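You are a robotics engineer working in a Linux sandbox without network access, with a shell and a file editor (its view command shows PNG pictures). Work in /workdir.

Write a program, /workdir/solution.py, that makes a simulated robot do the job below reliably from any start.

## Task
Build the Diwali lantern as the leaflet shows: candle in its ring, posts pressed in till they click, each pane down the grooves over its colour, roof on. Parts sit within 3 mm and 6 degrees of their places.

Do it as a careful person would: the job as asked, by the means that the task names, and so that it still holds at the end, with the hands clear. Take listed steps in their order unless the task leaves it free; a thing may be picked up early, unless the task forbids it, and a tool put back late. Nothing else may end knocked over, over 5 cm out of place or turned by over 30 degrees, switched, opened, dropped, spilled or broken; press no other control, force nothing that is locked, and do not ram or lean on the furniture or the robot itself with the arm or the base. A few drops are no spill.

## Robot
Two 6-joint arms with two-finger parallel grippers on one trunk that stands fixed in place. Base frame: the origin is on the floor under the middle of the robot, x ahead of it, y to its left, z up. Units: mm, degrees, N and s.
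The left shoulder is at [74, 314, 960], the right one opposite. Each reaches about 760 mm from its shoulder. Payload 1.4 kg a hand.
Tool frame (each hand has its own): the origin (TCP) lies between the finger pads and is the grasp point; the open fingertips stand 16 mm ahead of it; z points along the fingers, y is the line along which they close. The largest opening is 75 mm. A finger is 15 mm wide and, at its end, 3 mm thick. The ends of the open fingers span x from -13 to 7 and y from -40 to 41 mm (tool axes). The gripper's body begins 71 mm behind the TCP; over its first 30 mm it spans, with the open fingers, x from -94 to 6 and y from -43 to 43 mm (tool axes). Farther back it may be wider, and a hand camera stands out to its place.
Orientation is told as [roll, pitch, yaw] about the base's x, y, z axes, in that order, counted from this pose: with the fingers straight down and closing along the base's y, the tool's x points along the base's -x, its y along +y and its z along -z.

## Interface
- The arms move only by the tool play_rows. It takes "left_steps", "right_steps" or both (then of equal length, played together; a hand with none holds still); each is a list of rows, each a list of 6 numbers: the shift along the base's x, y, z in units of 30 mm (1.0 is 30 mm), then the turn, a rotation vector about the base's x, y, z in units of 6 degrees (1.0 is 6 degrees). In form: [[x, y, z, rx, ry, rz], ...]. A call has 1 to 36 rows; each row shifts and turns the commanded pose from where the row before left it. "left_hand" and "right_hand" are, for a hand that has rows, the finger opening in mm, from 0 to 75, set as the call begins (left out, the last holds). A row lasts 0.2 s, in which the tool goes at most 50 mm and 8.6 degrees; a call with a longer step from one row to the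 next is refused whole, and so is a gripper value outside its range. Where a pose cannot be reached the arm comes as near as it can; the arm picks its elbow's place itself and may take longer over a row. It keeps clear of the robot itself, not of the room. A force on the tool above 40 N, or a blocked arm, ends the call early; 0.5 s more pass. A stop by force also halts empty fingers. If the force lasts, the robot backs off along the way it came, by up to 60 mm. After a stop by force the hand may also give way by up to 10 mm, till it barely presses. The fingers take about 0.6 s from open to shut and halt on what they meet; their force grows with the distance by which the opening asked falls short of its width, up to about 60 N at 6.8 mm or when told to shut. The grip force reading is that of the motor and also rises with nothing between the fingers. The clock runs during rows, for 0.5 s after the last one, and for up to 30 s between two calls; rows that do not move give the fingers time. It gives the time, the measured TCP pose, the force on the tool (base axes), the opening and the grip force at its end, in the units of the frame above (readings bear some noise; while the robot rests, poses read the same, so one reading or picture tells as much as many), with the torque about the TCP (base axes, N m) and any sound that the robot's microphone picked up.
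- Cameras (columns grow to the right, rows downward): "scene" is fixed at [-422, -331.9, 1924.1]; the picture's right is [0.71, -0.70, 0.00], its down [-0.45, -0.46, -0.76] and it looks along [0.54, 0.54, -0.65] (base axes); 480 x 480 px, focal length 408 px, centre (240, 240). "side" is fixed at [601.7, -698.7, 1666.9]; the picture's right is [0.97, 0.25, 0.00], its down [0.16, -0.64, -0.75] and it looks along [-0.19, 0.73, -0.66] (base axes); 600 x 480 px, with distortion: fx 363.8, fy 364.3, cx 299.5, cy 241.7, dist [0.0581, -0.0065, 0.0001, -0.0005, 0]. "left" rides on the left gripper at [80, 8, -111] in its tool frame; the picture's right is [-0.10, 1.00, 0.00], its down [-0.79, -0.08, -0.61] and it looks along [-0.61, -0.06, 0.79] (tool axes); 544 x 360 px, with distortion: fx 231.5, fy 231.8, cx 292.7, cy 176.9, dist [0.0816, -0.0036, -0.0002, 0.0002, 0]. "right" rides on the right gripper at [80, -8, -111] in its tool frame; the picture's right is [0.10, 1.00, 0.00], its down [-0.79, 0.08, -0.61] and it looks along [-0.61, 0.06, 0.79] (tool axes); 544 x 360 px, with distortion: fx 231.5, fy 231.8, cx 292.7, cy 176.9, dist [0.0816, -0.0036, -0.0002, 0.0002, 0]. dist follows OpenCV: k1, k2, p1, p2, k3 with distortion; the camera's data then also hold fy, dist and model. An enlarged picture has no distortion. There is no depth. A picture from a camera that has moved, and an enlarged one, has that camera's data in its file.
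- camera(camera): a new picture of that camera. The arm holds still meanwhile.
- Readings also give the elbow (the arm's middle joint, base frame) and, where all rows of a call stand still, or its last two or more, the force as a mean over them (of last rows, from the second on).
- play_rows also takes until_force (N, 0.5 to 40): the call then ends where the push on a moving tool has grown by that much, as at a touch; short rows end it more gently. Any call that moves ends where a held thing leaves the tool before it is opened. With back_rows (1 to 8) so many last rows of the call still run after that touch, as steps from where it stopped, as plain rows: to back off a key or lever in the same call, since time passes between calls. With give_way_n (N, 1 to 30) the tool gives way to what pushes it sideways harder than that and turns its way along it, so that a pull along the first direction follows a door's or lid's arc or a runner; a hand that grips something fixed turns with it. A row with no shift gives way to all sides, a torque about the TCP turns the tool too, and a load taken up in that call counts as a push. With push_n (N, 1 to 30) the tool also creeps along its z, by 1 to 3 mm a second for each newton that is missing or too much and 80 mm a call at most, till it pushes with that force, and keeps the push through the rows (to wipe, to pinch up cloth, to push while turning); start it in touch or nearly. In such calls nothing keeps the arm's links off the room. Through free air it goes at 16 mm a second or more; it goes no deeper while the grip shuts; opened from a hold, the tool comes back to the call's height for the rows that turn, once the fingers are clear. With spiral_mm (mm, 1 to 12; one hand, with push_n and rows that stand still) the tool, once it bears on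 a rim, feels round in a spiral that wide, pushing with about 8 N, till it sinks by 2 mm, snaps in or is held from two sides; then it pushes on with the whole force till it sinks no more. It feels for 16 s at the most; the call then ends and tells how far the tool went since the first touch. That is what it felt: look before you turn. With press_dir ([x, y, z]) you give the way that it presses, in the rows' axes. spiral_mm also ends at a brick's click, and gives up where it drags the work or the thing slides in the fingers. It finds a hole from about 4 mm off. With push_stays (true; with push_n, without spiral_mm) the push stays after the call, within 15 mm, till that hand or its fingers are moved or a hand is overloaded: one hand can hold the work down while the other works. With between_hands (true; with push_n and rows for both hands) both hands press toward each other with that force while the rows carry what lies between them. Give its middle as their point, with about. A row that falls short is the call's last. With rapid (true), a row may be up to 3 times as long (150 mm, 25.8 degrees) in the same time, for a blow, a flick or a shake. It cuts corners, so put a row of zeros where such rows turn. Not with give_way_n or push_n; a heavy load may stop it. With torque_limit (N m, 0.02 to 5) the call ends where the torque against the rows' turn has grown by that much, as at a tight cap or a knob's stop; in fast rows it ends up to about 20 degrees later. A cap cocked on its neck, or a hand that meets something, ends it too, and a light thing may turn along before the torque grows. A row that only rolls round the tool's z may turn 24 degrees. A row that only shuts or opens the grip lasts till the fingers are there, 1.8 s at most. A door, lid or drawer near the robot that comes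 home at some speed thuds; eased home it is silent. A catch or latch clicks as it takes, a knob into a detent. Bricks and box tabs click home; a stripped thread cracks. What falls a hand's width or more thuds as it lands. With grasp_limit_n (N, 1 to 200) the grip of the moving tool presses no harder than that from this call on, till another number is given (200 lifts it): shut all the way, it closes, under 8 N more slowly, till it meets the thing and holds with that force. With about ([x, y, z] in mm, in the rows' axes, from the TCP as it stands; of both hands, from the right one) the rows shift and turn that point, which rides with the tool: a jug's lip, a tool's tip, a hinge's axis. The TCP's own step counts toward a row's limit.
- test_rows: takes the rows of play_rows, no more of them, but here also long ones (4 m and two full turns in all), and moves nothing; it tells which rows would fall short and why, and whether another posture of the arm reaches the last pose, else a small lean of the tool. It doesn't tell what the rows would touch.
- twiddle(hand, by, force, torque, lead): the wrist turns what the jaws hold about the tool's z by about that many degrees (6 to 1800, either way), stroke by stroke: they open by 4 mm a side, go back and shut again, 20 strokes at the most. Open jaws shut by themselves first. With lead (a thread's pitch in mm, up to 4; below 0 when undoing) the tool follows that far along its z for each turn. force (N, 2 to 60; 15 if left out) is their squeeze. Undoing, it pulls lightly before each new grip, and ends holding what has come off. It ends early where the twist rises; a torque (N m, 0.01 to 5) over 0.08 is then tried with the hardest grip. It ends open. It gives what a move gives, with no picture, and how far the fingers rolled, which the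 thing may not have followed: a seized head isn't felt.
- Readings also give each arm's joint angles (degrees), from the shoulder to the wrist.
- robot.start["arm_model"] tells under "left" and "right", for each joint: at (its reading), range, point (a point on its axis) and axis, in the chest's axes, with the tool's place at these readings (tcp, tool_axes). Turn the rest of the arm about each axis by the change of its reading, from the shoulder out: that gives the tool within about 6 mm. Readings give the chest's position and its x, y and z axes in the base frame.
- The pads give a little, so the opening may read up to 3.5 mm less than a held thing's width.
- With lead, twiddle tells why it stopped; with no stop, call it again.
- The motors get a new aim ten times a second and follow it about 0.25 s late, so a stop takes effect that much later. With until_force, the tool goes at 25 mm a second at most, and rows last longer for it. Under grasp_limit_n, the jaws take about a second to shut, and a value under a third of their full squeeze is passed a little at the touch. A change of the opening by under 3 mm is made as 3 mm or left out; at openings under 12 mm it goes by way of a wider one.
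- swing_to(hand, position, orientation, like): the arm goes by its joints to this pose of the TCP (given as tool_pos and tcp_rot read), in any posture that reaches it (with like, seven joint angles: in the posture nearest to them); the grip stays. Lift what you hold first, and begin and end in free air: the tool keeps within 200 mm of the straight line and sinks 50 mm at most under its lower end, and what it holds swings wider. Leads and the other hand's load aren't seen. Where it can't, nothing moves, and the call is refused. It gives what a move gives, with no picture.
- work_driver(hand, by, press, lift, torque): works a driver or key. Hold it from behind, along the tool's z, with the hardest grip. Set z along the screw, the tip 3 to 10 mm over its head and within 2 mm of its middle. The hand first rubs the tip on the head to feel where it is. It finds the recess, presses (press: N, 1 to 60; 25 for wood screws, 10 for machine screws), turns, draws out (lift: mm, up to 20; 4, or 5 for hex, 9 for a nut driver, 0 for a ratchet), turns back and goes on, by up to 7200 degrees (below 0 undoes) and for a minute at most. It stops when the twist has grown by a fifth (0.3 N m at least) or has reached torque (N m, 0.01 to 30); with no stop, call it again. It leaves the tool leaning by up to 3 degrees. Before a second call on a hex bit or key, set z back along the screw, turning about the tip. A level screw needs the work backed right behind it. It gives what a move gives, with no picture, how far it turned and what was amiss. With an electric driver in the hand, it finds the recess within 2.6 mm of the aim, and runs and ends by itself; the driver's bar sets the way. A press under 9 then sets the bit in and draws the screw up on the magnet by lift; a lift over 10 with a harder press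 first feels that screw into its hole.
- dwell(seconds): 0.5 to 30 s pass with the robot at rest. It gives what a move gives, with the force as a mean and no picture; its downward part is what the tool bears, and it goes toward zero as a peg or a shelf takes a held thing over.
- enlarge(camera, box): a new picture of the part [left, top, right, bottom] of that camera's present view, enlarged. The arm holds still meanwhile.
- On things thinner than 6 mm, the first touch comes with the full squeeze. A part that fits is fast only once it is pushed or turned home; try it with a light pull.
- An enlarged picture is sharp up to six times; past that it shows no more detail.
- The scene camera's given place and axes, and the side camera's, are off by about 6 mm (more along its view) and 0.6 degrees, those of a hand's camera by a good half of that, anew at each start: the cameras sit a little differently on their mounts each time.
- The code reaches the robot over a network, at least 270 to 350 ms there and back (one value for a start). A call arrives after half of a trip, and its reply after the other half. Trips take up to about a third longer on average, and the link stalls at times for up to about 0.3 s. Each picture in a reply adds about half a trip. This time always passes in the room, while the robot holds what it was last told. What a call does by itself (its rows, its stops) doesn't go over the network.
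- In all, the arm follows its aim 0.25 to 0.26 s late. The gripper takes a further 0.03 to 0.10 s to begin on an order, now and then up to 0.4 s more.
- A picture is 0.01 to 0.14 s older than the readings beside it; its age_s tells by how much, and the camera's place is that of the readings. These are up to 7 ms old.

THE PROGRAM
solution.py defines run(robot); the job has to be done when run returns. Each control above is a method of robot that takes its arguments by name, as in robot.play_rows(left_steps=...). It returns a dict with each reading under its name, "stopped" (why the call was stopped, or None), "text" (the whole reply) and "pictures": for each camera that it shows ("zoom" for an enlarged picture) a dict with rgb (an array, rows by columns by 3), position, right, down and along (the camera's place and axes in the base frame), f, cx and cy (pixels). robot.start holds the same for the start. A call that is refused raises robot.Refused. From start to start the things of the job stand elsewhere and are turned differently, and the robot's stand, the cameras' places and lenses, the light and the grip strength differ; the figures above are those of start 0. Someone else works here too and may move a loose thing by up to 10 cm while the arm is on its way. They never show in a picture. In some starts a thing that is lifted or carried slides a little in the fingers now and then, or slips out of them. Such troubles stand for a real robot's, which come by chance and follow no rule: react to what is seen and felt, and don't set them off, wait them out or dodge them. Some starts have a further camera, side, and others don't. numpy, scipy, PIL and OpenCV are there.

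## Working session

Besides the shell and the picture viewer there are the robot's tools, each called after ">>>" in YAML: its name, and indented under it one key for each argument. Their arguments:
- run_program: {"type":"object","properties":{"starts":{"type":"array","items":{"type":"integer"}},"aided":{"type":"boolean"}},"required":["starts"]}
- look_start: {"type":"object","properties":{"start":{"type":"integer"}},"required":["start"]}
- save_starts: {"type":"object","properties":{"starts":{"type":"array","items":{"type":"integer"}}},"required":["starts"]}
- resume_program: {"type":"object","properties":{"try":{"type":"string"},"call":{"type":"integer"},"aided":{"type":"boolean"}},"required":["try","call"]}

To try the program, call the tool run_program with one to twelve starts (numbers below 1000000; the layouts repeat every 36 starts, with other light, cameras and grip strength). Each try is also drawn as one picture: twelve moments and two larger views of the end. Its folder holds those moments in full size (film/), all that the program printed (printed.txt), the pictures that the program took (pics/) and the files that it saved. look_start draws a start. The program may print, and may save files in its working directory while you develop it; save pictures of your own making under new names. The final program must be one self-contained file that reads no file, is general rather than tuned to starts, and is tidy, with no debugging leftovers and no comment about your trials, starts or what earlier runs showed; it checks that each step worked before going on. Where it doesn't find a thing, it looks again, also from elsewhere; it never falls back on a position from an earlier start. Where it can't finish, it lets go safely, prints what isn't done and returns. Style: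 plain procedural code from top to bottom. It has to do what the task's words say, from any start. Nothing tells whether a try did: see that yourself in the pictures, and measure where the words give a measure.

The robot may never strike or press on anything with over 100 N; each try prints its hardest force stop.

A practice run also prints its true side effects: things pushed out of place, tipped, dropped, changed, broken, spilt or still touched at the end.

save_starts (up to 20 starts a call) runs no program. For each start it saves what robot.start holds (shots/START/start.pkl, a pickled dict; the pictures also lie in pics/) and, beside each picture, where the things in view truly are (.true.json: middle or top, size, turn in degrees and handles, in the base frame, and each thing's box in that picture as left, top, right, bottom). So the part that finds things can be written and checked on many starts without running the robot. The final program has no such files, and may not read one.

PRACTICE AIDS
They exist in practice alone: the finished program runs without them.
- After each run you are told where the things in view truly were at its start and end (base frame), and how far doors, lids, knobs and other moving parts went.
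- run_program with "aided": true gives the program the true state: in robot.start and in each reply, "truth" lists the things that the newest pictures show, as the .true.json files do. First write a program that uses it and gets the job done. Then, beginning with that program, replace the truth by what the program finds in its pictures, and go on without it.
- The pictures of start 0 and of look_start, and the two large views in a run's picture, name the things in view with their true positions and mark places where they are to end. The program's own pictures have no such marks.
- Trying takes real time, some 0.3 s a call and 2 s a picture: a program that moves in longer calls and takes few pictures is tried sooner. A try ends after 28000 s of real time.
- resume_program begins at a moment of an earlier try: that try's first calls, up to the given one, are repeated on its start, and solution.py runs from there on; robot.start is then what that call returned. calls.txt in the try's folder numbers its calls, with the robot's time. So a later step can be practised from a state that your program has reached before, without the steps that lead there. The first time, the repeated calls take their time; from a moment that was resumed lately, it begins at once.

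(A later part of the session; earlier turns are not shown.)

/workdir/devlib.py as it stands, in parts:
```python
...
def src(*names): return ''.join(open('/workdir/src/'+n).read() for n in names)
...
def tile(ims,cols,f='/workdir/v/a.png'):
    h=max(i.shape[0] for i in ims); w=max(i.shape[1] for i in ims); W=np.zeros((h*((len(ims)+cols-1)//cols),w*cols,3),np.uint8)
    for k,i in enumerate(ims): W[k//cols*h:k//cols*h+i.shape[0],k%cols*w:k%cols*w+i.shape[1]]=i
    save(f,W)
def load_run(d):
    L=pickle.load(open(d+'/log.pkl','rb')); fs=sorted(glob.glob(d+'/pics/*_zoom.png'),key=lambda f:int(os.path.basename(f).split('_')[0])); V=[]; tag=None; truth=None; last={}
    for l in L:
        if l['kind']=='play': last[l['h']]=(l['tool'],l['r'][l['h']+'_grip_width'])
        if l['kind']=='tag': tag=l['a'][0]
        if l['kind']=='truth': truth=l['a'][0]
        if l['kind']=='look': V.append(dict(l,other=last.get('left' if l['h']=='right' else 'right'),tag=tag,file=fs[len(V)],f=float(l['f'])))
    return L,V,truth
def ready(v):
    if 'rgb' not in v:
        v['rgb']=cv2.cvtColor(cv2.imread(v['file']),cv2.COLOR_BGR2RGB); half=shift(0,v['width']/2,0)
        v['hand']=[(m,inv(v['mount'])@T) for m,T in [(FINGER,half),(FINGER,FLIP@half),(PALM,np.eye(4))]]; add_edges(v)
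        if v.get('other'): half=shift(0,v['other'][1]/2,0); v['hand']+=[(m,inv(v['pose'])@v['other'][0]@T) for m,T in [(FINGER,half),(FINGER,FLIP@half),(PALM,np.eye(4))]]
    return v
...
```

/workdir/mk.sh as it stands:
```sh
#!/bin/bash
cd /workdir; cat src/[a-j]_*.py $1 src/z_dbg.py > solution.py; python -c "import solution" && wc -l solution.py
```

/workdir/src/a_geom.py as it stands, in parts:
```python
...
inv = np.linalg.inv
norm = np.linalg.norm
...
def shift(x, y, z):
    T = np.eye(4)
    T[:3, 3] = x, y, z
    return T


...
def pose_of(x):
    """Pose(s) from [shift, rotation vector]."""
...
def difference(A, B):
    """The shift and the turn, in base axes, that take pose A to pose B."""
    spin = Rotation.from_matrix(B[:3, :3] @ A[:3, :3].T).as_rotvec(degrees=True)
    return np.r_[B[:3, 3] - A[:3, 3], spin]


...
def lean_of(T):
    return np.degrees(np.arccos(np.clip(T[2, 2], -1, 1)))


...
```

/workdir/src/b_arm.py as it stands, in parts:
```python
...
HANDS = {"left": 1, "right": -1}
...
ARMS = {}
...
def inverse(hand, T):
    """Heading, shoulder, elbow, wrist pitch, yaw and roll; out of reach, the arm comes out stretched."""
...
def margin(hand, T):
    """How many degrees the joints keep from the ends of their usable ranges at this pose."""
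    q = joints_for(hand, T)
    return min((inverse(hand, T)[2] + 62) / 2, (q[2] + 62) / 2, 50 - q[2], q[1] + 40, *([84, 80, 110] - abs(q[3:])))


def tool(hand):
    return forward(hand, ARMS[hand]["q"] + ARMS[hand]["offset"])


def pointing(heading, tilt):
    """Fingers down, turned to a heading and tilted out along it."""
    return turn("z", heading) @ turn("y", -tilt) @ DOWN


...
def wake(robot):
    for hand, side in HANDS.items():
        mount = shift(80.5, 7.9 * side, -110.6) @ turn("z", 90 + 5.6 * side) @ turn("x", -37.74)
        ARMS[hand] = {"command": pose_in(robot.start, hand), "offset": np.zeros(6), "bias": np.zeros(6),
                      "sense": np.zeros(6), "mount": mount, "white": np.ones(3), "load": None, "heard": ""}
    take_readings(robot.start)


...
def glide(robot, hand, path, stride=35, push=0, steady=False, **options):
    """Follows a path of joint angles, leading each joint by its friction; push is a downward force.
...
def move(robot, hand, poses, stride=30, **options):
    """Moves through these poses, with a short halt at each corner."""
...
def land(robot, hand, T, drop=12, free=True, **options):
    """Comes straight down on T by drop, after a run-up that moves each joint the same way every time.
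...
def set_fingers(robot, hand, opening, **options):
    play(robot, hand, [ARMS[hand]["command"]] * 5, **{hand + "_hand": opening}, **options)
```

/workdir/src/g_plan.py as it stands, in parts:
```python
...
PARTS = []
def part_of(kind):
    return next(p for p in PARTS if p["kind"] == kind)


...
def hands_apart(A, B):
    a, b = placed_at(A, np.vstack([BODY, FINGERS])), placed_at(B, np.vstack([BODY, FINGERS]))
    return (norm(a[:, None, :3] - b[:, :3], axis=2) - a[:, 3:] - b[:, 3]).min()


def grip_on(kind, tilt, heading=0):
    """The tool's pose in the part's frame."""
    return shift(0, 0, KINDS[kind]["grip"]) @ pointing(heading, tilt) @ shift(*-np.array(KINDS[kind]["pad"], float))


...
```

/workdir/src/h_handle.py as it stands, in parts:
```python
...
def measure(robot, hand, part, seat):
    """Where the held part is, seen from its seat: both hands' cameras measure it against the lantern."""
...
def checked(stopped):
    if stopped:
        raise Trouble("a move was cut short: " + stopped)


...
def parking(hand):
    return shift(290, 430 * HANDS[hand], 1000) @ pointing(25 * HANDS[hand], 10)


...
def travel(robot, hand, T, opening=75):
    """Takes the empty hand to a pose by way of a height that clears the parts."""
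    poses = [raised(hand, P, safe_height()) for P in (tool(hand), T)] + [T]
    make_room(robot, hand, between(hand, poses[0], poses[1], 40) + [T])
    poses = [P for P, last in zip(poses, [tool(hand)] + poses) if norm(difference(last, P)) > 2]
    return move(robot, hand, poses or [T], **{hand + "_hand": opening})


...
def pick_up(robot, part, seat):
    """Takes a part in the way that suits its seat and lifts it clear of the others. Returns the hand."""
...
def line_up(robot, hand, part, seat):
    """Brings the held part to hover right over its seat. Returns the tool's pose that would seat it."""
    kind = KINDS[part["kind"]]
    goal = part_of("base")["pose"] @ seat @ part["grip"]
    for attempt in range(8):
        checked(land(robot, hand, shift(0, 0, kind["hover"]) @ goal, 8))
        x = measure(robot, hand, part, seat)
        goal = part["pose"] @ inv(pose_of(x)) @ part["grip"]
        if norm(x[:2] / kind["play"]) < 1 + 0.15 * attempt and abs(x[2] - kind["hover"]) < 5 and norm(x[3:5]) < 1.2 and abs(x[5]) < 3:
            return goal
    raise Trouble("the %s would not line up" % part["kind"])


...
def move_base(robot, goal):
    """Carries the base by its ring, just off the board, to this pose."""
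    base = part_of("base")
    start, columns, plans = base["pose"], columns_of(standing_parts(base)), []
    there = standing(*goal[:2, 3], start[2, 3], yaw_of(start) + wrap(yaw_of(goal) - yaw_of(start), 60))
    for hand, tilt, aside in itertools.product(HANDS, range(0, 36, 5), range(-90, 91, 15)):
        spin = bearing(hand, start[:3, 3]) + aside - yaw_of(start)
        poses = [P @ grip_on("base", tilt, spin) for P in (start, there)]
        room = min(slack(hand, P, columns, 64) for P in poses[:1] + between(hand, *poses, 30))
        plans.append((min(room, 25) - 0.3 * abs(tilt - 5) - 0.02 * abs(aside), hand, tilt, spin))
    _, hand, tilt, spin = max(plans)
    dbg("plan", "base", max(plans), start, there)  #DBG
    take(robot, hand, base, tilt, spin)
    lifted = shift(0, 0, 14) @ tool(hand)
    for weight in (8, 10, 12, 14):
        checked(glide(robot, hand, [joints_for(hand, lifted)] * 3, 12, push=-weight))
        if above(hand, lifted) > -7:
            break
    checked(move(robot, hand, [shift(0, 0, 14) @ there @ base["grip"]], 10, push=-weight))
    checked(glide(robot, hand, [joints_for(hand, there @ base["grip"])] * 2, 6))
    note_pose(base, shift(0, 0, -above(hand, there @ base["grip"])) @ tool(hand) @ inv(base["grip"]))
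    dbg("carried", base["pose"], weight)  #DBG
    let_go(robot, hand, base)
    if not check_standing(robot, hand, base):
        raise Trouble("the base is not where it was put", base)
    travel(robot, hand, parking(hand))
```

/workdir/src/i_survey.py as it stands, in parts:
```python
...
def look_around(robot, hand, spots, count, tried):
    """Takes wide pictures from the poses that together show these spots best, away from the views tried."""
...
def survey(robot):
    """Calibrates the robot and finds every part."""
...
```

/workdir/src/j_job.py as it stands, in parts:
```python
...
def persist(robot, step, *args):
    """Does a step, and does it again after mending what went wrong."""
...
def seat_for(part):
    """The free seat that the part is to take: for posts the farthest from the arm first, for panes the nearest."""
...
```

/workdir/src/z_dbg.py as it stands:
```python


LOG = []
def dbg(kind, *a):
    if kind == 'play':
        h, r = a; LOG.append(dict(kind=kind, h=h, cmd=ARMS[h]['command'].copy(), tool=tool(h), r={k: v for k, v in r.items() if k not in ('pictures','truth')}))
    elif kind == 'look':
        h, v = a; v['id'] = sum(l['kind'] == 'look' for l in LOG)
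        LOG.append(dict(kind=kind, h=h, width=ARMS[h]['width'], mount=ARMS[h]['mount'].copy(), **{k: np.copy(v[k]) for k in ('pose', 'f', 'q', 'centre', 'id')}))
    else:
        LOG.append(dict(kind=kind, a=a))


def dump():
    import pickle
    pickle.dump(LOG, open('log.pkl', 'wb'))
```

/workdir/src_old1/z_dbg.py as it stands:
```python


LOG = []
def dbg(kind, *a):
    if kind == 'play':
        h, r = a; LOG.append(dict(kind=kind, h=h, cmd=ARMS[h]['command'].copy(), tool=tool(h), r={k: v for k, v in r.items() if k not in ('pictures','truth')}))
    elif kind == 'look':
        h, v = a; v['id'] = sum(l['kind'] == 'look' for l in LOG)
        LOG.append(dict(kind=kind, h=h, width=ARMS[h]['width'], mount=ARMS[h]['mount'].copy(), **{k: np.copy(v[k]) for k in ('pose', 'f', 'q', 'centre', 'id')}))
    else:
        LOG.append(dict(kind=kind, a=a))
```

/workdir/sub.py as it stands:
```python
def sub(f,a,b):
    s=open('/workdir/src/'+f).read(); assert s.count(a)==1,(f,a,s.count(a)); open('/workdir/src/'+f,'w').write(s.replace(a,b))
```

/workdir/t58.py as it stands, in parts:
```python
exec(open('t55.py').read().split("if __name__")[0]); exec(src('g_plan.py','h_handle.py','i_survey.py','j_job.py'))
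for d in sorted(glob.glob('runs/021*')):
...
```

```bash
cd /workdir; python show.py 028_start30 plan 170 380 | grep plan; python show.py 028_start30 fused,land,entry,play 186 216 | cut -c1-215
```

```text
176 plan post 14.34 left 40 240
239 plan post 14.97 left 25 300
267 plan post 8.60 left 25 300
292 plan post 14.92 left 30 300
379 plan pane 5.66 right 35 0
187 play left t342 [ 397.8 -126.3  867. ] F [ 0.  -0.1 -0.9] w 19.1 None []
187 land left 8 True [-1.3  1.5 -5.   0.8  0.4  0.2] [-0.1  0.6 -0.2  0.6  0.3 -0.2] [-0.1  0.1 -0.2 -0.3  0.1 -0.1] [1 1 1 0 1 1] [-56.5  40.3  -9.7  18.3  13.2 -14. ] [ 0.   0.   0.  -1.5  0.   0. ]
189 fused post [ 5.8  3.6 13.6  0.9 -1.2 -0.5] [0.1 0.2 0.2 0.2 0.2 0.5]
190 play left t346 [ 399.6 -127.6  869.3] F [-0.6  0.4  0. ] w 19.1 None []
190 land left 8 True [-0.3  3.  -5.1  0.6  0.4 -0.1] [ 0.2  0.3  0.4  0.  -0.2  0.2] [-0.  -0.1  0.2 -0.8 -0.1 -0. ] [1 1 1 0 1 1] [-56.8  40.4 -10.3  18.3  13.8 -14.8] [ 0.   0.   0.  -1.5  0.   0. ]
192 fused post [ 3.5  0.6 15.8  0.4 -0.6 -0. ] [0.1 0.2 0.2 0.2 0.2 0.5]
193 play left t350 [ 397.4 -128.6  868.9] F [-1.3  1.2 -1. ] w 19.1 None []
193 land left 8 True [-2.2  1.8 -5.6  0.5  0.2 -0.1] [-0.1  0.2  0.8 -0.4  0.2  0. ] [-0.2 -0.1  0.2 -1.2  0.  -0.2] [1 1 1 0 1 1] [-56.8  40.3 -10.2  18.3  13.7 -14.8] [ 0.   0.   0.  -1.5  0.   0. ]
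195 fused post [ 2.7  2.4 15.2  0.1 -0.8  0.1] [0.1 0.2 0.2 0.2 0.2 0.5]
196 play left t354 [ 400.2 -131.1  871.1] F [-0.5  1.5 -1.1] w 19.1 None []
196 land left 8 True [ 0.5 -0.7 -3.7 -0.2  0.   0.1] [ 0.   0.4  0.3 -0.8 -0.  -0.2] [-0.1 -0.1  0.  -1.5 -0.1 -0.2] [1 1 1 0 1 1] [-56.6  40.2  -9.9  18.1  13.2 -14.7] [ 0.   0.   0.  -1.5  0.   0. ]
198 fused post [-0.4 -1.2 17.7 -0.   0.2  0.2] [0.1 0.2 0.2 0.2 0.2 0.6]
199 play left t357 [ 402.7 -133.7  863.9] F [-0.5 -1.5  2.7] w 19.1 None []
199 entry post 8.54 [ 3.5 -2.7 10.5 -1.  -0.7  0.3]
200 play left t358 [ 400.5 -129.7  871.3] F [ 0.3 -0.1 -2.9] w 19.1 None []
201 play left t360 [ 401.5 -132.8  874.9] F [-0.7  0.4  0.2] w 19.1 None []
201 land left 8 True [ 1.7 -1.   0.7 -0.5 -0.2  0.1] [ 0.1 -0.   0.1 -0.6 -0.2 -0. ] [-0.1 -0.2  0.1 -1.3 -0.1 -0.1] [1 1 0 0 1 1] [-56.7  41.  -11.5  19.5  13.1 -14.7] [ 0.   0.   1.  -1.5  0.   0. ]
203 fused post [-2.4 -1.5 21.3  0.3 -0.1 -0.2] [0.1 0.2 0.2 0.2 0.2 0.5]
204 play left t364 [ 398.1 -130.2  872.9] F [-1.2  0.9 -1.6] w 19.1 None []
204 land left 8 True [-1.8  0.1 -1.7  0.3  0.  -0. ] [-0.2  0.1  0.2  0.   0.2 -0. ] [-0.2 -0.2 -0.1 -0.8  0.1 -0.1] [1 1 1 0 1 1] [-56.6  40.1  -9.8  17.8  13.3 -14.8] [ 0.   0.   0.  -1.5  0.   0. ]
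206 fused post [ 0.2  1.6 19.5  0.  -0.3 -0.1] [0.1 0.2 0.2 0.2 0.2 0.5]
207 play left t368 [ 400.  -128.7  870.1] F [-0.2  1.8 -1.2] w 19.1 None []
207 land left 8 True [ 0.2  1.5 -4.3  0.4  0.3 -0. ] [ 0.1  0.4  0.1  0.  -0.1  0.1] [-0.1 -0.1 -0.1 -1.  -0.1 -0.1] [1 1 1 0 1 1] [-56.6  40.1  -9.8  17.8  13.3 -14.9] [ 0.   0.   0.  -1.5  0.   0. ]
209 fused post [ 2.6 -0.2 16.5  0.2 -0.4  0.1] [0.1 0.2 0.2 0.2 0.2 0.5]
210 play left t372 [ 400.1 -132.5  875.3] F [-0.4  0.5  0.3] w 19.1 None []
210 land left 8 True [ 0.6 -1.7  0.7 -0.4 -0.2 -0. ] [-0.   0.1 -0.1 -0.4 -0.  -0. ] [-0.1 -0.2  0.1 -1.4 -0.  -0.1] [1 1 1 0 1 1] [-56.6  40.2  -9.9  18.   13.2 -14.9] [ 0.   0.   0.  -1.5  0.   0. ]
212 fused post [-2.7 -0.8 21.9 -0.2  0.3  0.1] [0.1 0.2 0.2 0.2 0.2 0.5]
213 play left t375 [ 400.5 -131.1  874.1] F [-0.1  0.3  0.4] w 19.1 None []
213 land left 8 True [ 0.6 -0.6 -0.3  0.1 -0.1  0.1] [-0.1  0.2 -0.3  0.   0.2 -0.1] [-0.1 -0.3  0.1 -1.1  0.  -0.1] [1 1 1 0 1 1] [-56.6  40.2  -9.8  17.9  13.1 -14.8] [ 0.   0.   0.  -1.5  0.   0. ]
215 fused post [-0.6 -1.1 20.4 -0.1 -0.  -0.1] [0.1 0.2 0.2 0.2 0.2 0.5]
216 play left t378 [ 402.8 -134.   863.3] F [-1.6 -1.1  4.1] w 19.1 None []
216 entry post 7.70 [ 3.1 -3.5  9.7 -0.8 -0.7 -0.1]
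```

```bash
cd /workdir; python - <<'E'
from sub import sub
sub('h_handle.py','''    goal = part_of("base")["pose"] @ seat @ part["grip"]
    for attempt in range(8):
        checked(land(robot, hand, shift(0, 0, kind["hover"]) @ goal, 8))
        x = measure(robot, hand, part, seat)
        goal = part["pose"] @ inv(pose_of(x)) @ part["grip"]
        if norm(x[:2] / kind["play"]) < 1 + 0.15 * attempt and abs(x[2] - kind["hover"]) < 5 and norm(x[3:5]) < 1.2 and abs(x[5]) < 3:
            return goal
''','''    place = part_of("base")["pose"] @ seat
    for attempt in range(8):
        checked(land(robot, hand, place @ shift(0, 0, kind["hover"]) @ part["grip"], 8))
        x = measure(robot, hand, part, seat)
        place = part["pose"] @ inv(pose_of(x))
        if norm(x[:2] / kind["play"]) < 1 + 0.15 * attempt and abs(x[2] - kind["hover"]) < 5 and norm(x[3:5]) < 1.2 and abs(x[5]) < 2:
            return place @ part["grip"]
''')
sub('h_handle.py','''    for weight in (8, 10, 12, 14):''','''    for weight in (6, 8, 10, 12):''')
E
cat > t73.py <<'E'
exec(open('devlib.py').read()); exec(src('a_geom.py','b_arm.py','c_vision.py','d_models.py','e_find.py','g_plan.py','z_dbg.py'))
np.set_printoptions(precision=0,suppress=True,linewidth=220)
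for h in HANDS: ARMS[h]=dict(offset=np.zeros(6))
import time
for tA,spA,tB in ((90,0,30),(120,0,30),(135,0,20),(-90,180,30),(-120,180,30),(-60,180,30),(60,0,45)):
    gA=shift(0,0,20)@pointing(spA,tA)@shift(2,0,-6); gB=grip_on('post',tB,180); best=[]; t0=time.time()
    for R in Rotation.random(1500,random_state=0).as_matrix():
        P=shift(400,0,1040); P[:3,:3]=R; P=P@shift(0,0,-50)
        m=margin('left',P@gA)
        if m>0: m=min(m,margin('right',P@gB),margin('right',P@gB@shift(0,0,-70)))
        best.append((m,lean_of(P),P))
    m,l,P=max(best,key=lambda b:b[0])
    print(tA,tB,'m%.0f lean %.0f n%d'%(m,l,sum(b[0]>5 for b in best)),inverse('left',P@gA),inverse('right',P@gB),'apart %.0f'%hands_apart(gA,gB),'%.1fs'%(time.time()-t0))
E
python t73.py
```

```text
90 30 m24 lean 42 n8 [-29.   6.  13.  27. -38.  59.] [ 27.  -3.  23.  12.  47. -47.] apart 17 0.2s
120 30 m12 lean 39 n4 [-21.   6.  38. -28. -62.  26.] [ 23.   7.   8.  31.  58. -55.] apart 29 0.2s
135 20 m4 lean 56 n0 [-20.   3.  34. -14. -60.  24.] [ 19.  12.   8.  28.  71. -51.] apart 30 0.2s
-90 30 m10 lean 52 n2 [-18.  42. -25.  66. -65. -51.] [ 54.  -9.  35.  -6. -20. -38.] apart 29 0.2s
-120 30 m3 lean 51 n0 [-16.  38. -10.  59. -74. -71.] [ 31. -11.  41. -16.  32. -29.] apart 31 0.2s
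-60 30 m23 lean 34 n12 [-20.  26.   3.  33. -57. -84.] [ 52.   7.  -1.  39. -17. -32.] apart 16 0.2s
60 45 m32 lean 20 n12 [-32.   9.   8.  31. -33.  54.] [ 31.   4.   6.  33.  38. -50.] apart -8 0.2s
```

```bash
cd /workdir; cat > px.py <<'E'
def run(robot):
    wake(robot)
    for tA,spA,tB in ((90,0,30),(120,0,30),(-90,180,30),(-60,180,30)):
        gA=shift(0,0,20)@pointing(spA,tA)@shift(2,0,-6); gB=grip_on('post',tB,180); best=[]
        for R in Rotation.random(6000,random_state=0).as_matrix():
            P=shift(400,0,1060); P[:3,:3]=R; P=P@shift(0,0,-50)
            m=margin('left',P@gA)
            if m>0: m=min(m,margin('right',P@gB),margin('right',P@gB@shift(0,0,-70)))
            best.append((m,lean_of(P),P))
        m,l,P=max(best,key=lambda b:b[0])
        for h,T,w in (('left',P@gA,20),('right',P@gB@shift(0,0,-70),46)):
            q0,q1=ARMS[h]['q'],inverse(h,T)
            print(h,glide(robot,h,[q0+(q1-q0)*s for s in np.linspace(0,1,25)],**{h+'_hand':w}),difference(T,tool(h)).round())
        z=(P@gB)[:3,2]
        r=robot.test_rows(right_steps=[list(z*5/30)+[0,0,0]]*22)
        print(tA,tB,'m',m,r['text'][:700])
        robot.camera(camera='right')
        for d in (-30,-10,0):
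            print(d,move(robot,'right',[P@gB@shift(0,0,d)],10),difference(P@gB@shift(0,0,d),tool('right')).round(),difference(P@gA,tool('left')).round())
        robot.camera(camera='scene')
        move(robot,'right',[P@gB@shift(0,0,-80)],10)
        for h in ('right','left'):
            q0,q1=ARMS[h]['q'],inverse(h,parking(h))
            glide(robot,h,[q0+(q1-q0)*s for s in np.linspace(0,1,25)])
E
./mk.sh px.py
```

```text
1530 solution.py
```

>>> run_program:
  starts: [0]

```text
start 0: the program ran to its end; ended at 128 s after 44 calls; force stops 0; side effects: none; picture: runs/029_start0/film.png
truly, at the start (base frame, mm): lantern base middle [423.0, 85.0, 764.0], turned -102.0 degrees; battery candle middle [369.0, 431.0, 784.0], turned 135.0 degrees; pink lantern pane middle [346.0, -86.0, 807.0], turned -90.0 degrees; yellow lantern pane middle [446.0, -86.0, 807.0], turned -90.0 degrees; green lantern pane middle [496.0, -86.0, 807.0], turned -90.0 degrees; pink lantern pane middle [546.0, -86.0, 807.0], turned -90.0 degrees; yellow lantern pane middle [596.0, -86.0, 807.0], turned -90.0 degrees; green lantern pane middle [396.0, -86.0, 807.0], turned -90.0 degrees; lantern roof middle [478.0, -256.0, 790.0], turned -103.0 degrees; lantern post middle [401.0, 249.0, 818.0], turned -90.0 degrees; lantern post middle [471.0, 249.0, 818.0], turned -90.0 degrees; lantern post middle [541.0, 249.0, 818.0], turned -90.0 degrees; lantern post middle [401.0, 309.0, 818.0], turned -90.0 degrees; lantern post middle [471.0, 309.0, 818.0], turned -90.0 degrees; lantern post middle [541.0, 309.0, 818.0], turned -90.0 degrees; teacloth middle [495.0, 583.0, 768.0], its own corners [[462.0, 568.0, 745.0], [531.0, 512.0, 746.0], [575.0, 652.0,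 746.0], [405.0, 635.0, 746.0]], 29% lying open
truly, at the end (base frame, mm): lantern base middle [423.0, 85.0, 764.0], turned -102.0 degrees; battery candle middle [369.0, 431.0, 784.0], turned 135.0 degrees; pink lantern pane middle [346.0, -86.0, 807.0], turned -90.0 degrees; yellow lantern pane middle [446.0, -86.0, 807.0], turned -90.0 degrees; green lantern pane middle [496.0, -86.0, 807.0], turned -90.0 degrees; pink lantern pane middle [546.0, -86.0, 807.0], turned -90.0 degrees; yellow lantern pane middle [596.0, -86.0, 807.0], turned -90.0 degrees; green lantern pane middle [396.0, -86.0, 807.0], turned -90.0 degrees; lantern roof middle [478.0, -256.0, 790.0], turned -103.0 degrees; lantern post middle [401.0, 249.0, 818.0], turned -90.0 degrees; lantern post middle [471.0, 249.0, 818.0], turned -90.0 degrees; lantern post middle [541.0, 249.0, 818.0], turned -90.0 degrees; lantern post middle [401.0, 309.0, 818.0], turned -90.0 degrees; lantern post middle [471.0, 309.0, 818.0], turned -90.0 degrees; lantern post middle [541.0, 309.0, 818.0], turned -90.0 degrees; teacloth middle [495.0, 583.0, 768.0], its own corners [[462.0, 568.0, 745.0], [531.0, 512.0, 746.0], [575.0, 652.0, 746.0], [405.0, 635.0, 746.0]], 29% lying open
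left None [-1. -1. -3.  0.  1.  0.]
right None [-0. -0. -1. -0.  0. -0.]
90 30 m 24.35110679964238 every row is in reach
-30 None [-1.  1. -0.  0.  0.  0.] [-1. -1. -3.  0.  1.  0.]
-10 None [-1.  0. -2.  0.  0.  0.] [-1. -1. -2.  0.  1.  0.]
0 None [-1.  0. -4. -0.  1. -0.] [-1. -1. -2.  0.  1.  0.]
left None [-0. -0. -2. -0.  0.  0.]
right None [ 1.  1. -2. -0. -0. -0.]
120 30 m 14.851510017893027 every row is in reach
-30 None [-1.  1.  0.  0.  0.  0.] [-0. -0. -2. -0.  1.  0.]
-10 None [ 0.  1.  1.  0. -0. -0.] [-1. -0. -3. -0.  1.  0.]
0 None [-0.  1. -1.  0. -0. -0.] [-1. -1. -3. -0.  1.  0.]
left None [ 0.  0. -1.  0. -0. -0.]
right None [-1.  0. -1.  0.  0. -0.]
-90 30 m 19.52737957540991 every row is in reach
-30 None [-2.  1. -5. -0.  0.  0.] [ 0.  0. -1.  0. -0. -0.]
-10 None [-2.  0. -3. -0.  0.  0.] [ 0.  0. -1.  0. -0. -0.]
0 None [-1.  1. -4. -0.  0.  0.] [ 0. -0. -1.  0. -0. -0.]
left None [ 0.  1. -2.  0.  0. -0.]
right None [-1.  0. -2. -0.  0.  0.]
-60 30 m 24.57418202958179 every row is in reach
-30 None [-1.  1. -2. -0.  0. -0.] [ 0.  1. -2.  0. -0. -0.]
-10 None [-1.  0. -4. -0.  0. -0.] [ 0.  1. -1.  0. -0. -0.]
0 None [-1. -1. -3. -0.  0. -0.] [ 0.  1. -1.  0. -0. -0.]
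```

```bash
cd /workdir; ./mk.sh; python - <<'E'
import cv2,glob,numpy as np
fs=sorted(glob.glob('/workdir/runs/029_start0/pics/*.png')); print(fs)
S=[cv2.resize(cv2.imread(f)[60:300,100:380],None,fx=1.5,fy=1.5,interpolation=cv2.INTER_CUBIC) for f in fs if 'scene' in f][-4:]
R=[cv2.resize(cv2.imread(f),(420,278)) for f in fs if 'right' in f][-4:]
cv2.imwrite('/workdir/v/a.png',np.vstack([np.hstack(S),np.hstack(R)]))
E
```

```text
1506 solution.py
['/workdir/runs/029_start0/pics/000_left.png', '/workdir/runs/029_start0/pics/000_right.png', '/workdir/runs/029_start0/pics/000_scene.png', '/workdir/runs/029_start0/pics/000_side.png', '/workdir/runs/029_start0/pics/006_right.png', '/workdir/runs/029_start0/pics/010_scene.png', '/workdir/runs/029_start0/pics/021_right.png', '/workdir/runs/029_start0/pics/025_scene.png', '/workdir/runs/029_start0/pics/036_right.png', '/workdir/runs/029_start0/pics/040_scene.png', '/workdir/runs/029_start0/pics/051_right.png', '/workdir/runs/029_start0/pics/055_scene.png']
```

View /workdir/v/a.png

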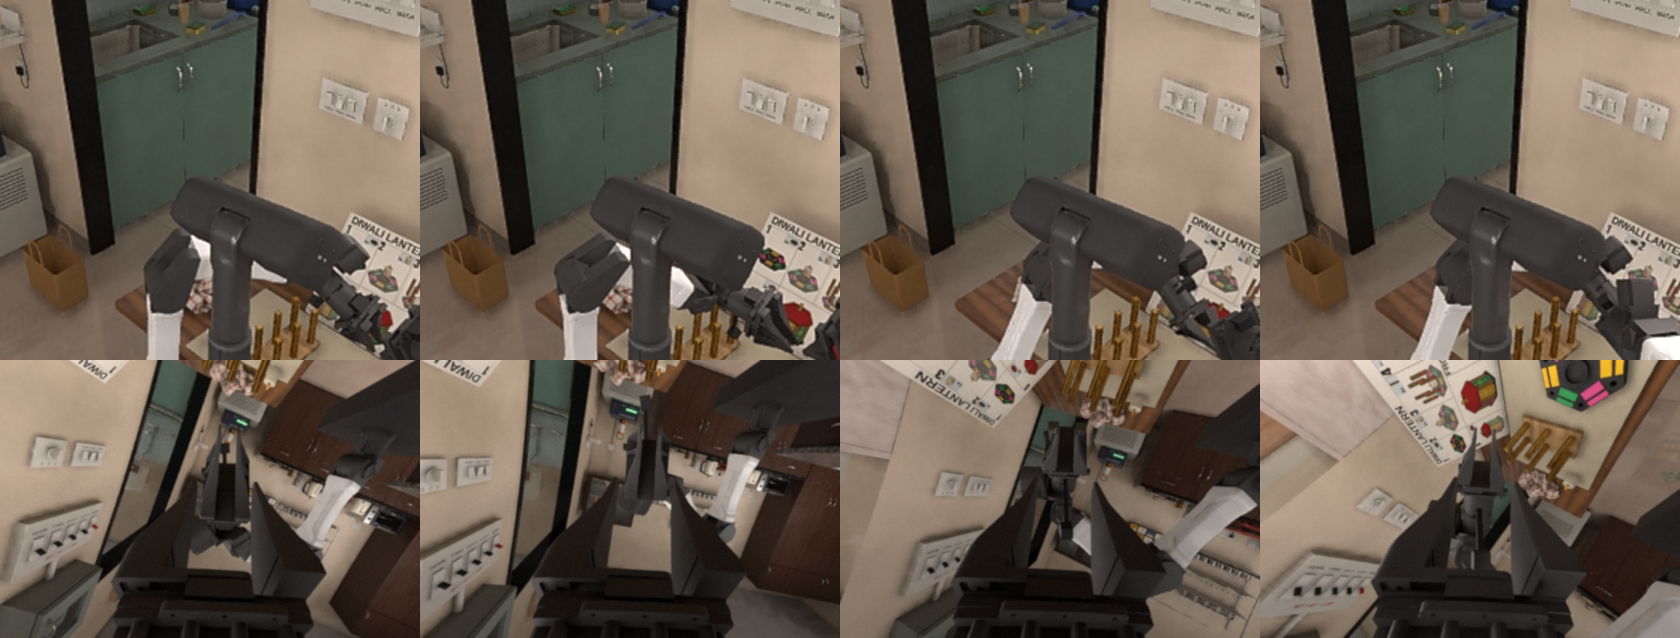

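```bash
cd /workdir; cat > px.py <<'E'
def run(robot):
    wake(robot)
    survey(robot)
    persist(robot, centre_base)
    rng=np.random.default_rng(int(abs(robot.start['left_tool_pos'][0])*10))
    base=part_of('base')
    for kind,n in (('candle',1),('post',3),('pane',3),('roof',1)):
        for part in sorted((p for p in PARTS if p["kind"] == kind), key=lambda p: p["pose"][0, 3] - 0.3 * p["pose"][1, 3])[::2][:n]:
            try:
                seat=seat_for(part); hand=pick_up(robot,part,seat)
                T=tool(hand); s=rng.uniform(0,0.6)*(rng.random()<.6); d=(base['pose']@seat)[:2,3]-T[:2,3]
                move(robot,hand,[shift(*(d*s),0)@T])
                set_fingers(robot,hand,75); print(kind,'dropped at',tool(hand)[:3,3].round(),'s %.2f'%s)
                ARMS[hand]['load']=None; part['pose']=None
                travel(robot,hand,parking(hand))
            except Trouble as t: print(kind,t.args[0])
    import pickle
    pickle.dump((ARMS,PARTS),open('state.pkl','wb'))
    for hand, side in HANDS.items():
        spots = np.array([(x, y * side, 753) for x in range(240, 661, 30) for y in range(30, 511, 30)])
        dbg("tag", "again")
        look_around(robot, hand, spots, 6, [])
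        travel(robot, hand, parking(hand))
    dump()
E
./mk.sh px.py
```

```text
1530 solution.py
```

>>> run_program:
  starts: [14,22,32]

```text
start 14: the program ran to its end; ended at 337 s after 177 calls; force stops 0; side effects: kandil post on the floor; kandil pane pink on the floor; kandil post was dropped, not set down; kandil roof was dropped, not set down; kandil post was dropped, not set down; kandil post was dropped, not set down; picture: runs/030_start14/film.png
truly, at the start (base frame, mm): lantern base middle [424.0, 33.0, 764.0], turned -76.0 degrees; battery candle middle [402.0, 285.0, 784.0], turned -37.0 degrees; pink lantern pane middle [346.0, -186.0, 807.0], turned -90.0 degrees; yellow lantern pane middle [446.0, -186.0, 807.0], turned -90.0 degrees; green lantern pane middle [496.0, -186.0, 807.0], turned -90.0 degrees; pink lantern pane middle [546.0, -186.0, 807.0], turned -90.0 degrees; yellow lantern pane middle [596.0, -186.0, 807.0], turned -90.0 degrees; green lantern pane middle [396.0, -186.0, 807.0], turned -90.0 degrees; lantern roof middle [510.0, -349.0, 790.0], turned 165.0 degrees; lantern post middle [401.0, 149.0, 818.0], turned -90.0 degrees; lantern post middle [471.0, 149.0, 818.0], turned -90.0 degrees; lantern post middle [541.0, 149.0, 818.0], turned -90.0 degrees; lantern post middle [401.0, 209.0, 818.0], turned -90.0 degrees; lantern post middle [471.0, 209.0, 818.0], turned -90.0 degrees; lantern post middle [541.0, 209.0, 818.0], turned -90.0 degrees; teacloth middle [495.0, 483.0, 768.0], its own corners [[462.0, 468.0, 745.0], [531.0, 412.0, 746.0], [575.0, 552.0, 746.0], [405.0, 535.0, 746.0]], 29% lying open
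truly, at the end (base frame, mm): lantern base middle [391.0, 5.0, 764.0], turned -86.0 degrees; battery candle middle [399.0, 285.0, 784.0], turned -37.0 degrees; pink lantern pane middle [132.0, -156.0, 1.0], turned 107.0 degrees; yellow lantern pane middle [423.0, -224.0, 777.0], turned 165.0 degrees; green lantern pane middle [496.0, -186.0, 807.0], turned -90.0 degrees; pink lantern pane middle [369.0, -60.0, 768.0], turned -95.0 degrees; yellow lantern pane middle [596.0, -186.0, 807.0], turned -90.0 degrees; green lantern pane middle [393.0, -186.0, 807.0], turned -90.0 degrees; lantern roof middle [489.0, -301.0, 800.0], turned 166.0 degrees; lantern post middle [433.0, 91.0, 771.0], turned 66.0 degrees; lantern post middle [471.0, 149.0, 818.0], turned -90.0 degrees; lantern post middle [541.0, 149.0, 818.0], turned -90.0 degrees; lantern post middle [-484.0, 356.0, 10.0], turned 12.0 degrees; lantern post middle [365.0, 56.0, 777.0], turned -35.0 degrees; lantern post middle [513.0, 169.0, 828.0], turned -89.0 degrees; teacloth middle [495.0, 483.0, 768.0], its own corners [[462.0, 468.0, 745.0], [531.0, 412.0, 746.0], [575.0, 552.0, 746.0], [405.0, 535.0, 746.0]], 29% lying open
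candle dropped at [402. 280. 933.] s 0.00
post dropped at [406. 211. 990.] s 0.00
post dropped at [462. 148. 990.] s 0.21
post dropped at [514. 164. 986.] s 0.16
pane dropped at [ 310. -140.  998.] s 0.00
pane dropped at [ 404. -132.  989.] s 0.38
pane dropped at [419. -63. 987.] s 0.59
roof dropped at [ 484. -302.  953.] s 0.14

start 22: the program ran to its end; ended at 280 s after 151 calls; force stops 0; side effects: kandil pane pink on the floor; kandil post was dropped, not set down; kandil post was dropped, not set down; kandil roof was dropped, not set down; picture: runs/030_start22/film.png
truly, at the start (base frame, mm): lantern base middle [501.0, 100.0, 764.0], turned -96.0 degrees; battery candle middle [433.0, 358.0, 784.0], turned -121.0 degrees; pink lantern pane middle [396.0, -136.0, 807.0], turned -90.0 degrees; yellow lantern pane middle [496.0, -136.0, 807.0], turned -90.0 degrees; green lantern pane middle [546.0, -136.0, 807.0], turned -90.0 degrees; pink lantern pane middle [596.0, -136.0, 807.0], turned -90.0 degrees; yellow lantern pane middle [646.0, -136.0, 807.0], turned -90.0 degrees; green lantern pane middle [446.0, -136.0, 807.0], turned -90.0 degrees; lantern roof middle [516.0, -297.0, 790.0], turned 89.0 degrees; lantern post middle [451.0, 199.0, 818.0], turned -90.0 degrees; lantern post middle [521.0, 199.0, 818.0], turned -90.0 degrees; lantern post middle [591.0, 199.0, 818.0], turned -90.0 degrees; lantern post middle [451.0, 259.0, 818.0], turned -90.0 degrees; lantern post middle [521.0, 259.0, 818.0], turned -90.0 degrees; lantern post middle [591.0, 259.0, 818.0], turned -90.0 degrees; cream parts board middle [521.0, 29.0, 759.0], turned -90.0 degrees
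truly, at the end (base frame, mm): lantern base middle [440.0, 13.0, 764.0], turned -89.0 degrees; battery candle middle [442.0, 307.0, 784.0], turned -116.0 degrees; pink lantern pane middle [-242.0, -129.0, 29.0], turned 150.0 degrees; yellow lantern pane middle [539.0, -31.0, 763.0], turned -3.0 degrees; green lantern pane middle [546.0, -136.0, 807.0], turned -90.0 degrees; pink lantern pane middle [596.0, -136.0, 807.0], turned -90.0 degrees; yellow lantern pane middle [646.0, -136.0, 807.0], turned -90.0 degrees; green lantern pane middle [446.0, -136.0, 807.0], turned -90.0 degrees; lantern roof middle [510.0, -297.0, 790.0], turned 89.0 degrees; lantern post middle [451.0, 199.0, 818.0], turned -90.0 degrees; lantern post middle [521.0, 199.0, 818.0], turned -90.0 degrees; lantern post middle [591.0, 199.0, 818.0], turned -90.0 degrees; lantern post middle [506.0, 346.0, 763.0], turned 136.0 degrees; lantern post middle [521.0, 259.0, 818.0], turned -89.0 degrees; lantern post middle [584.0, 88.0, 763.0], turned 120.0 degrees; teacloth middle [545.0, 533.0, 768.0], its own corners [[512.0, 518.0, 745.0], [581.0, 462.0, 746.0], [625.0, 602.0, 746.0], [455.0, 585.0, 746.0]], 29% lying open
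candle the candle is not where it was
post dropped at [449. 265. 993.] s 0.00
post the post is not where it was
post dropped at [509.  82. 990.] s 0.59
pane dropped at [371. -44. 982.] s 0.32
pane dropped at [ 499. -134.  990.] s 0.00
pane no hand can carry the pane to its place
roof dropped at [ 516. -295.  959.] s 0.00

start 32: the program ran to its end; ended at 323 s after 177 calls; force stops 0; side effects: kandil candle on the floor; kandil post was dropped, not set down; kandil roof was dropped, not set down; kandil post was dropped, not set down; picture: runs/030_start32/film.png
truly, at the start (base frame, mm): lantern base middle [323.0, 24.0, 764.0], turned -149.0 degrees; battery candle middle [339.0, 292.0, 784.0], turned -52.0 degrees; pink lantern pane middle [296.0, -186.0, 807.0], turned -90.0 degrees; yellow lantern pane middle [396.0, -186.0, 807.0], turned -90.0 degrees; green lantern pane middle [446.0, -186.0, 807.0], turned -90.0 degrees; pink lantern pane middle [496.0, -186.0, 807.0], turned -90.0 degrees; yellow lantern pane middle [546.0, -186.0, 807.0], turned -90.0 degrees; green lantern pane middle [346.0, -186.0, 807.0], turned -90.0 degrees; lantern roof middle [394.0, -377.0, 790.0], turned -103.0 degrees; lantern post middle [351.0, 149.0, 818.0], turned -90.0 degrees; lantern post middle [421.0, 149.0, 818.0], turned -90.0 degrees; lantern post middle [491.0, 149.0, 818.0], turned -90.0 degrees; lantern post middle [351.0, 209.0, 818.0], turned -90.0 degrees; lantern post middle [421.0, 209.0, 818.0], turned -90.0 degrees; lantern post middle [491.0, 209.0, 818.0], turned -90.0 degrees; teacloth middle [445.0, 483.0, 768.0], its own corners [[412.0, 468.0, 745.0], [481.0, 412.0, 746.0], [525.0, 552.0, 746.0], [355.0, 535.0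, 746.0]], 29% lying open
truly, at the end (base frame, mm): lantern base middle [338.0, -3.0, 764.0], turned -139.0 degrees; battery candle middle [416.0, -166.0, 19.0], turned -149.0 degrees; pink lantern pane middle [333.0, -54.0, 773.0], turned -1.0 degrees; yellow lantern pane middle [393.0, -141.0, 773.0], turned -159.0 degrees; green lantern pane middle [448.0, -186.0, 807.0], turned -90.0 degrees; pink lantern pane middle [430.0, -26.0, 763.0], turned 161.0 degrees; yellow lantern pane middle [546.0, -186.0, 807.0], turned -90.0 degrees; green lantern pane middle [346.0, -186.0, 807.0], turned -90.0 degrees; lantern roof middle [383.0, -363.0, 790.0], turned -103.0 degrees; lantern post middle [381.0, 89.0, 771.0], turned 172.0 degrees; lantern post middle [421.0, 149.0, 818.0], turned -90.0 degrees; lantern post middle [491.0, 149.0, 818.0], turned -90.0 degrees; lantern post middle [351.0, 209.0, 818.0], turned -45.0 degrees; lantern post middle [554.0, -62.0, 763.0], turned -40.0 degrees; lantern post middle [508.0, 209.0, 820.0], turned -90.0 degrees; teacloth middle [445.0, 483.0, 768.0], its own corners [[412.0, 468.0, 745.0], [481.0, 412.0, 746.0], [525.0, 552.0, 746.0], [355.0, 535.0, 746.0]], 29% lying open
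candle dropped at [334. 163. 932.] s 0.46
post dropped at [344. 220. 996.] s 0.00
post dropped at [400.  74. 990.] s 0.53
post dropped at [482. 222. 990.] s 0.00
pane dropped at [ 302. -158.  983.] s 0.23
pane dropped at [340. -94. 983.] s 0.45
pane dropped at [ 420. -118.  991.] s 0.51
roof dropped at [ 391. -359.  964.] s 0.04
```

```bash
cd /workdir; ./mk.sh; cat > t74.py <<'E'
exec(open('devlib.py').read()); exec(src('a_geom.py','b_arm.py','c_vision.py','d_models.py','e_find.py','g_plan.py','z_dbg.py'))
ims=[]
for s,ids in ((14,(1,7)),(22,(1,8)),(32,(2,8))):
    L,V,_=load_run('runs/030_start%d'%s); A=[v for v in V if v['tag']=='again']; print([v['id'] for v in A])
    ims+=[cv2.resize(ready(A[i])['rgb'][::-1,::-1],None,fx=1.45,fy=1.45,interpolation=cv2.INTER_CUBIC) for i in ids]
tile(ims,2)
E
python t74.py
```

```text
1506 solution.py
[array(44), array(45), array(46), array(47), array(48), array(49), array(50), array(51), array(52), array(53), array(54), array(55)]
[array(40), array(41), array(42), array(43), array(44), array(45), array(46), array(47), array(48), array(49), array(50), array(51)]
[array(44), array(45), array(46), array(47), array(48), array(49), array(50), array(51), array(52), array(53), array(54), array(55)]
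```

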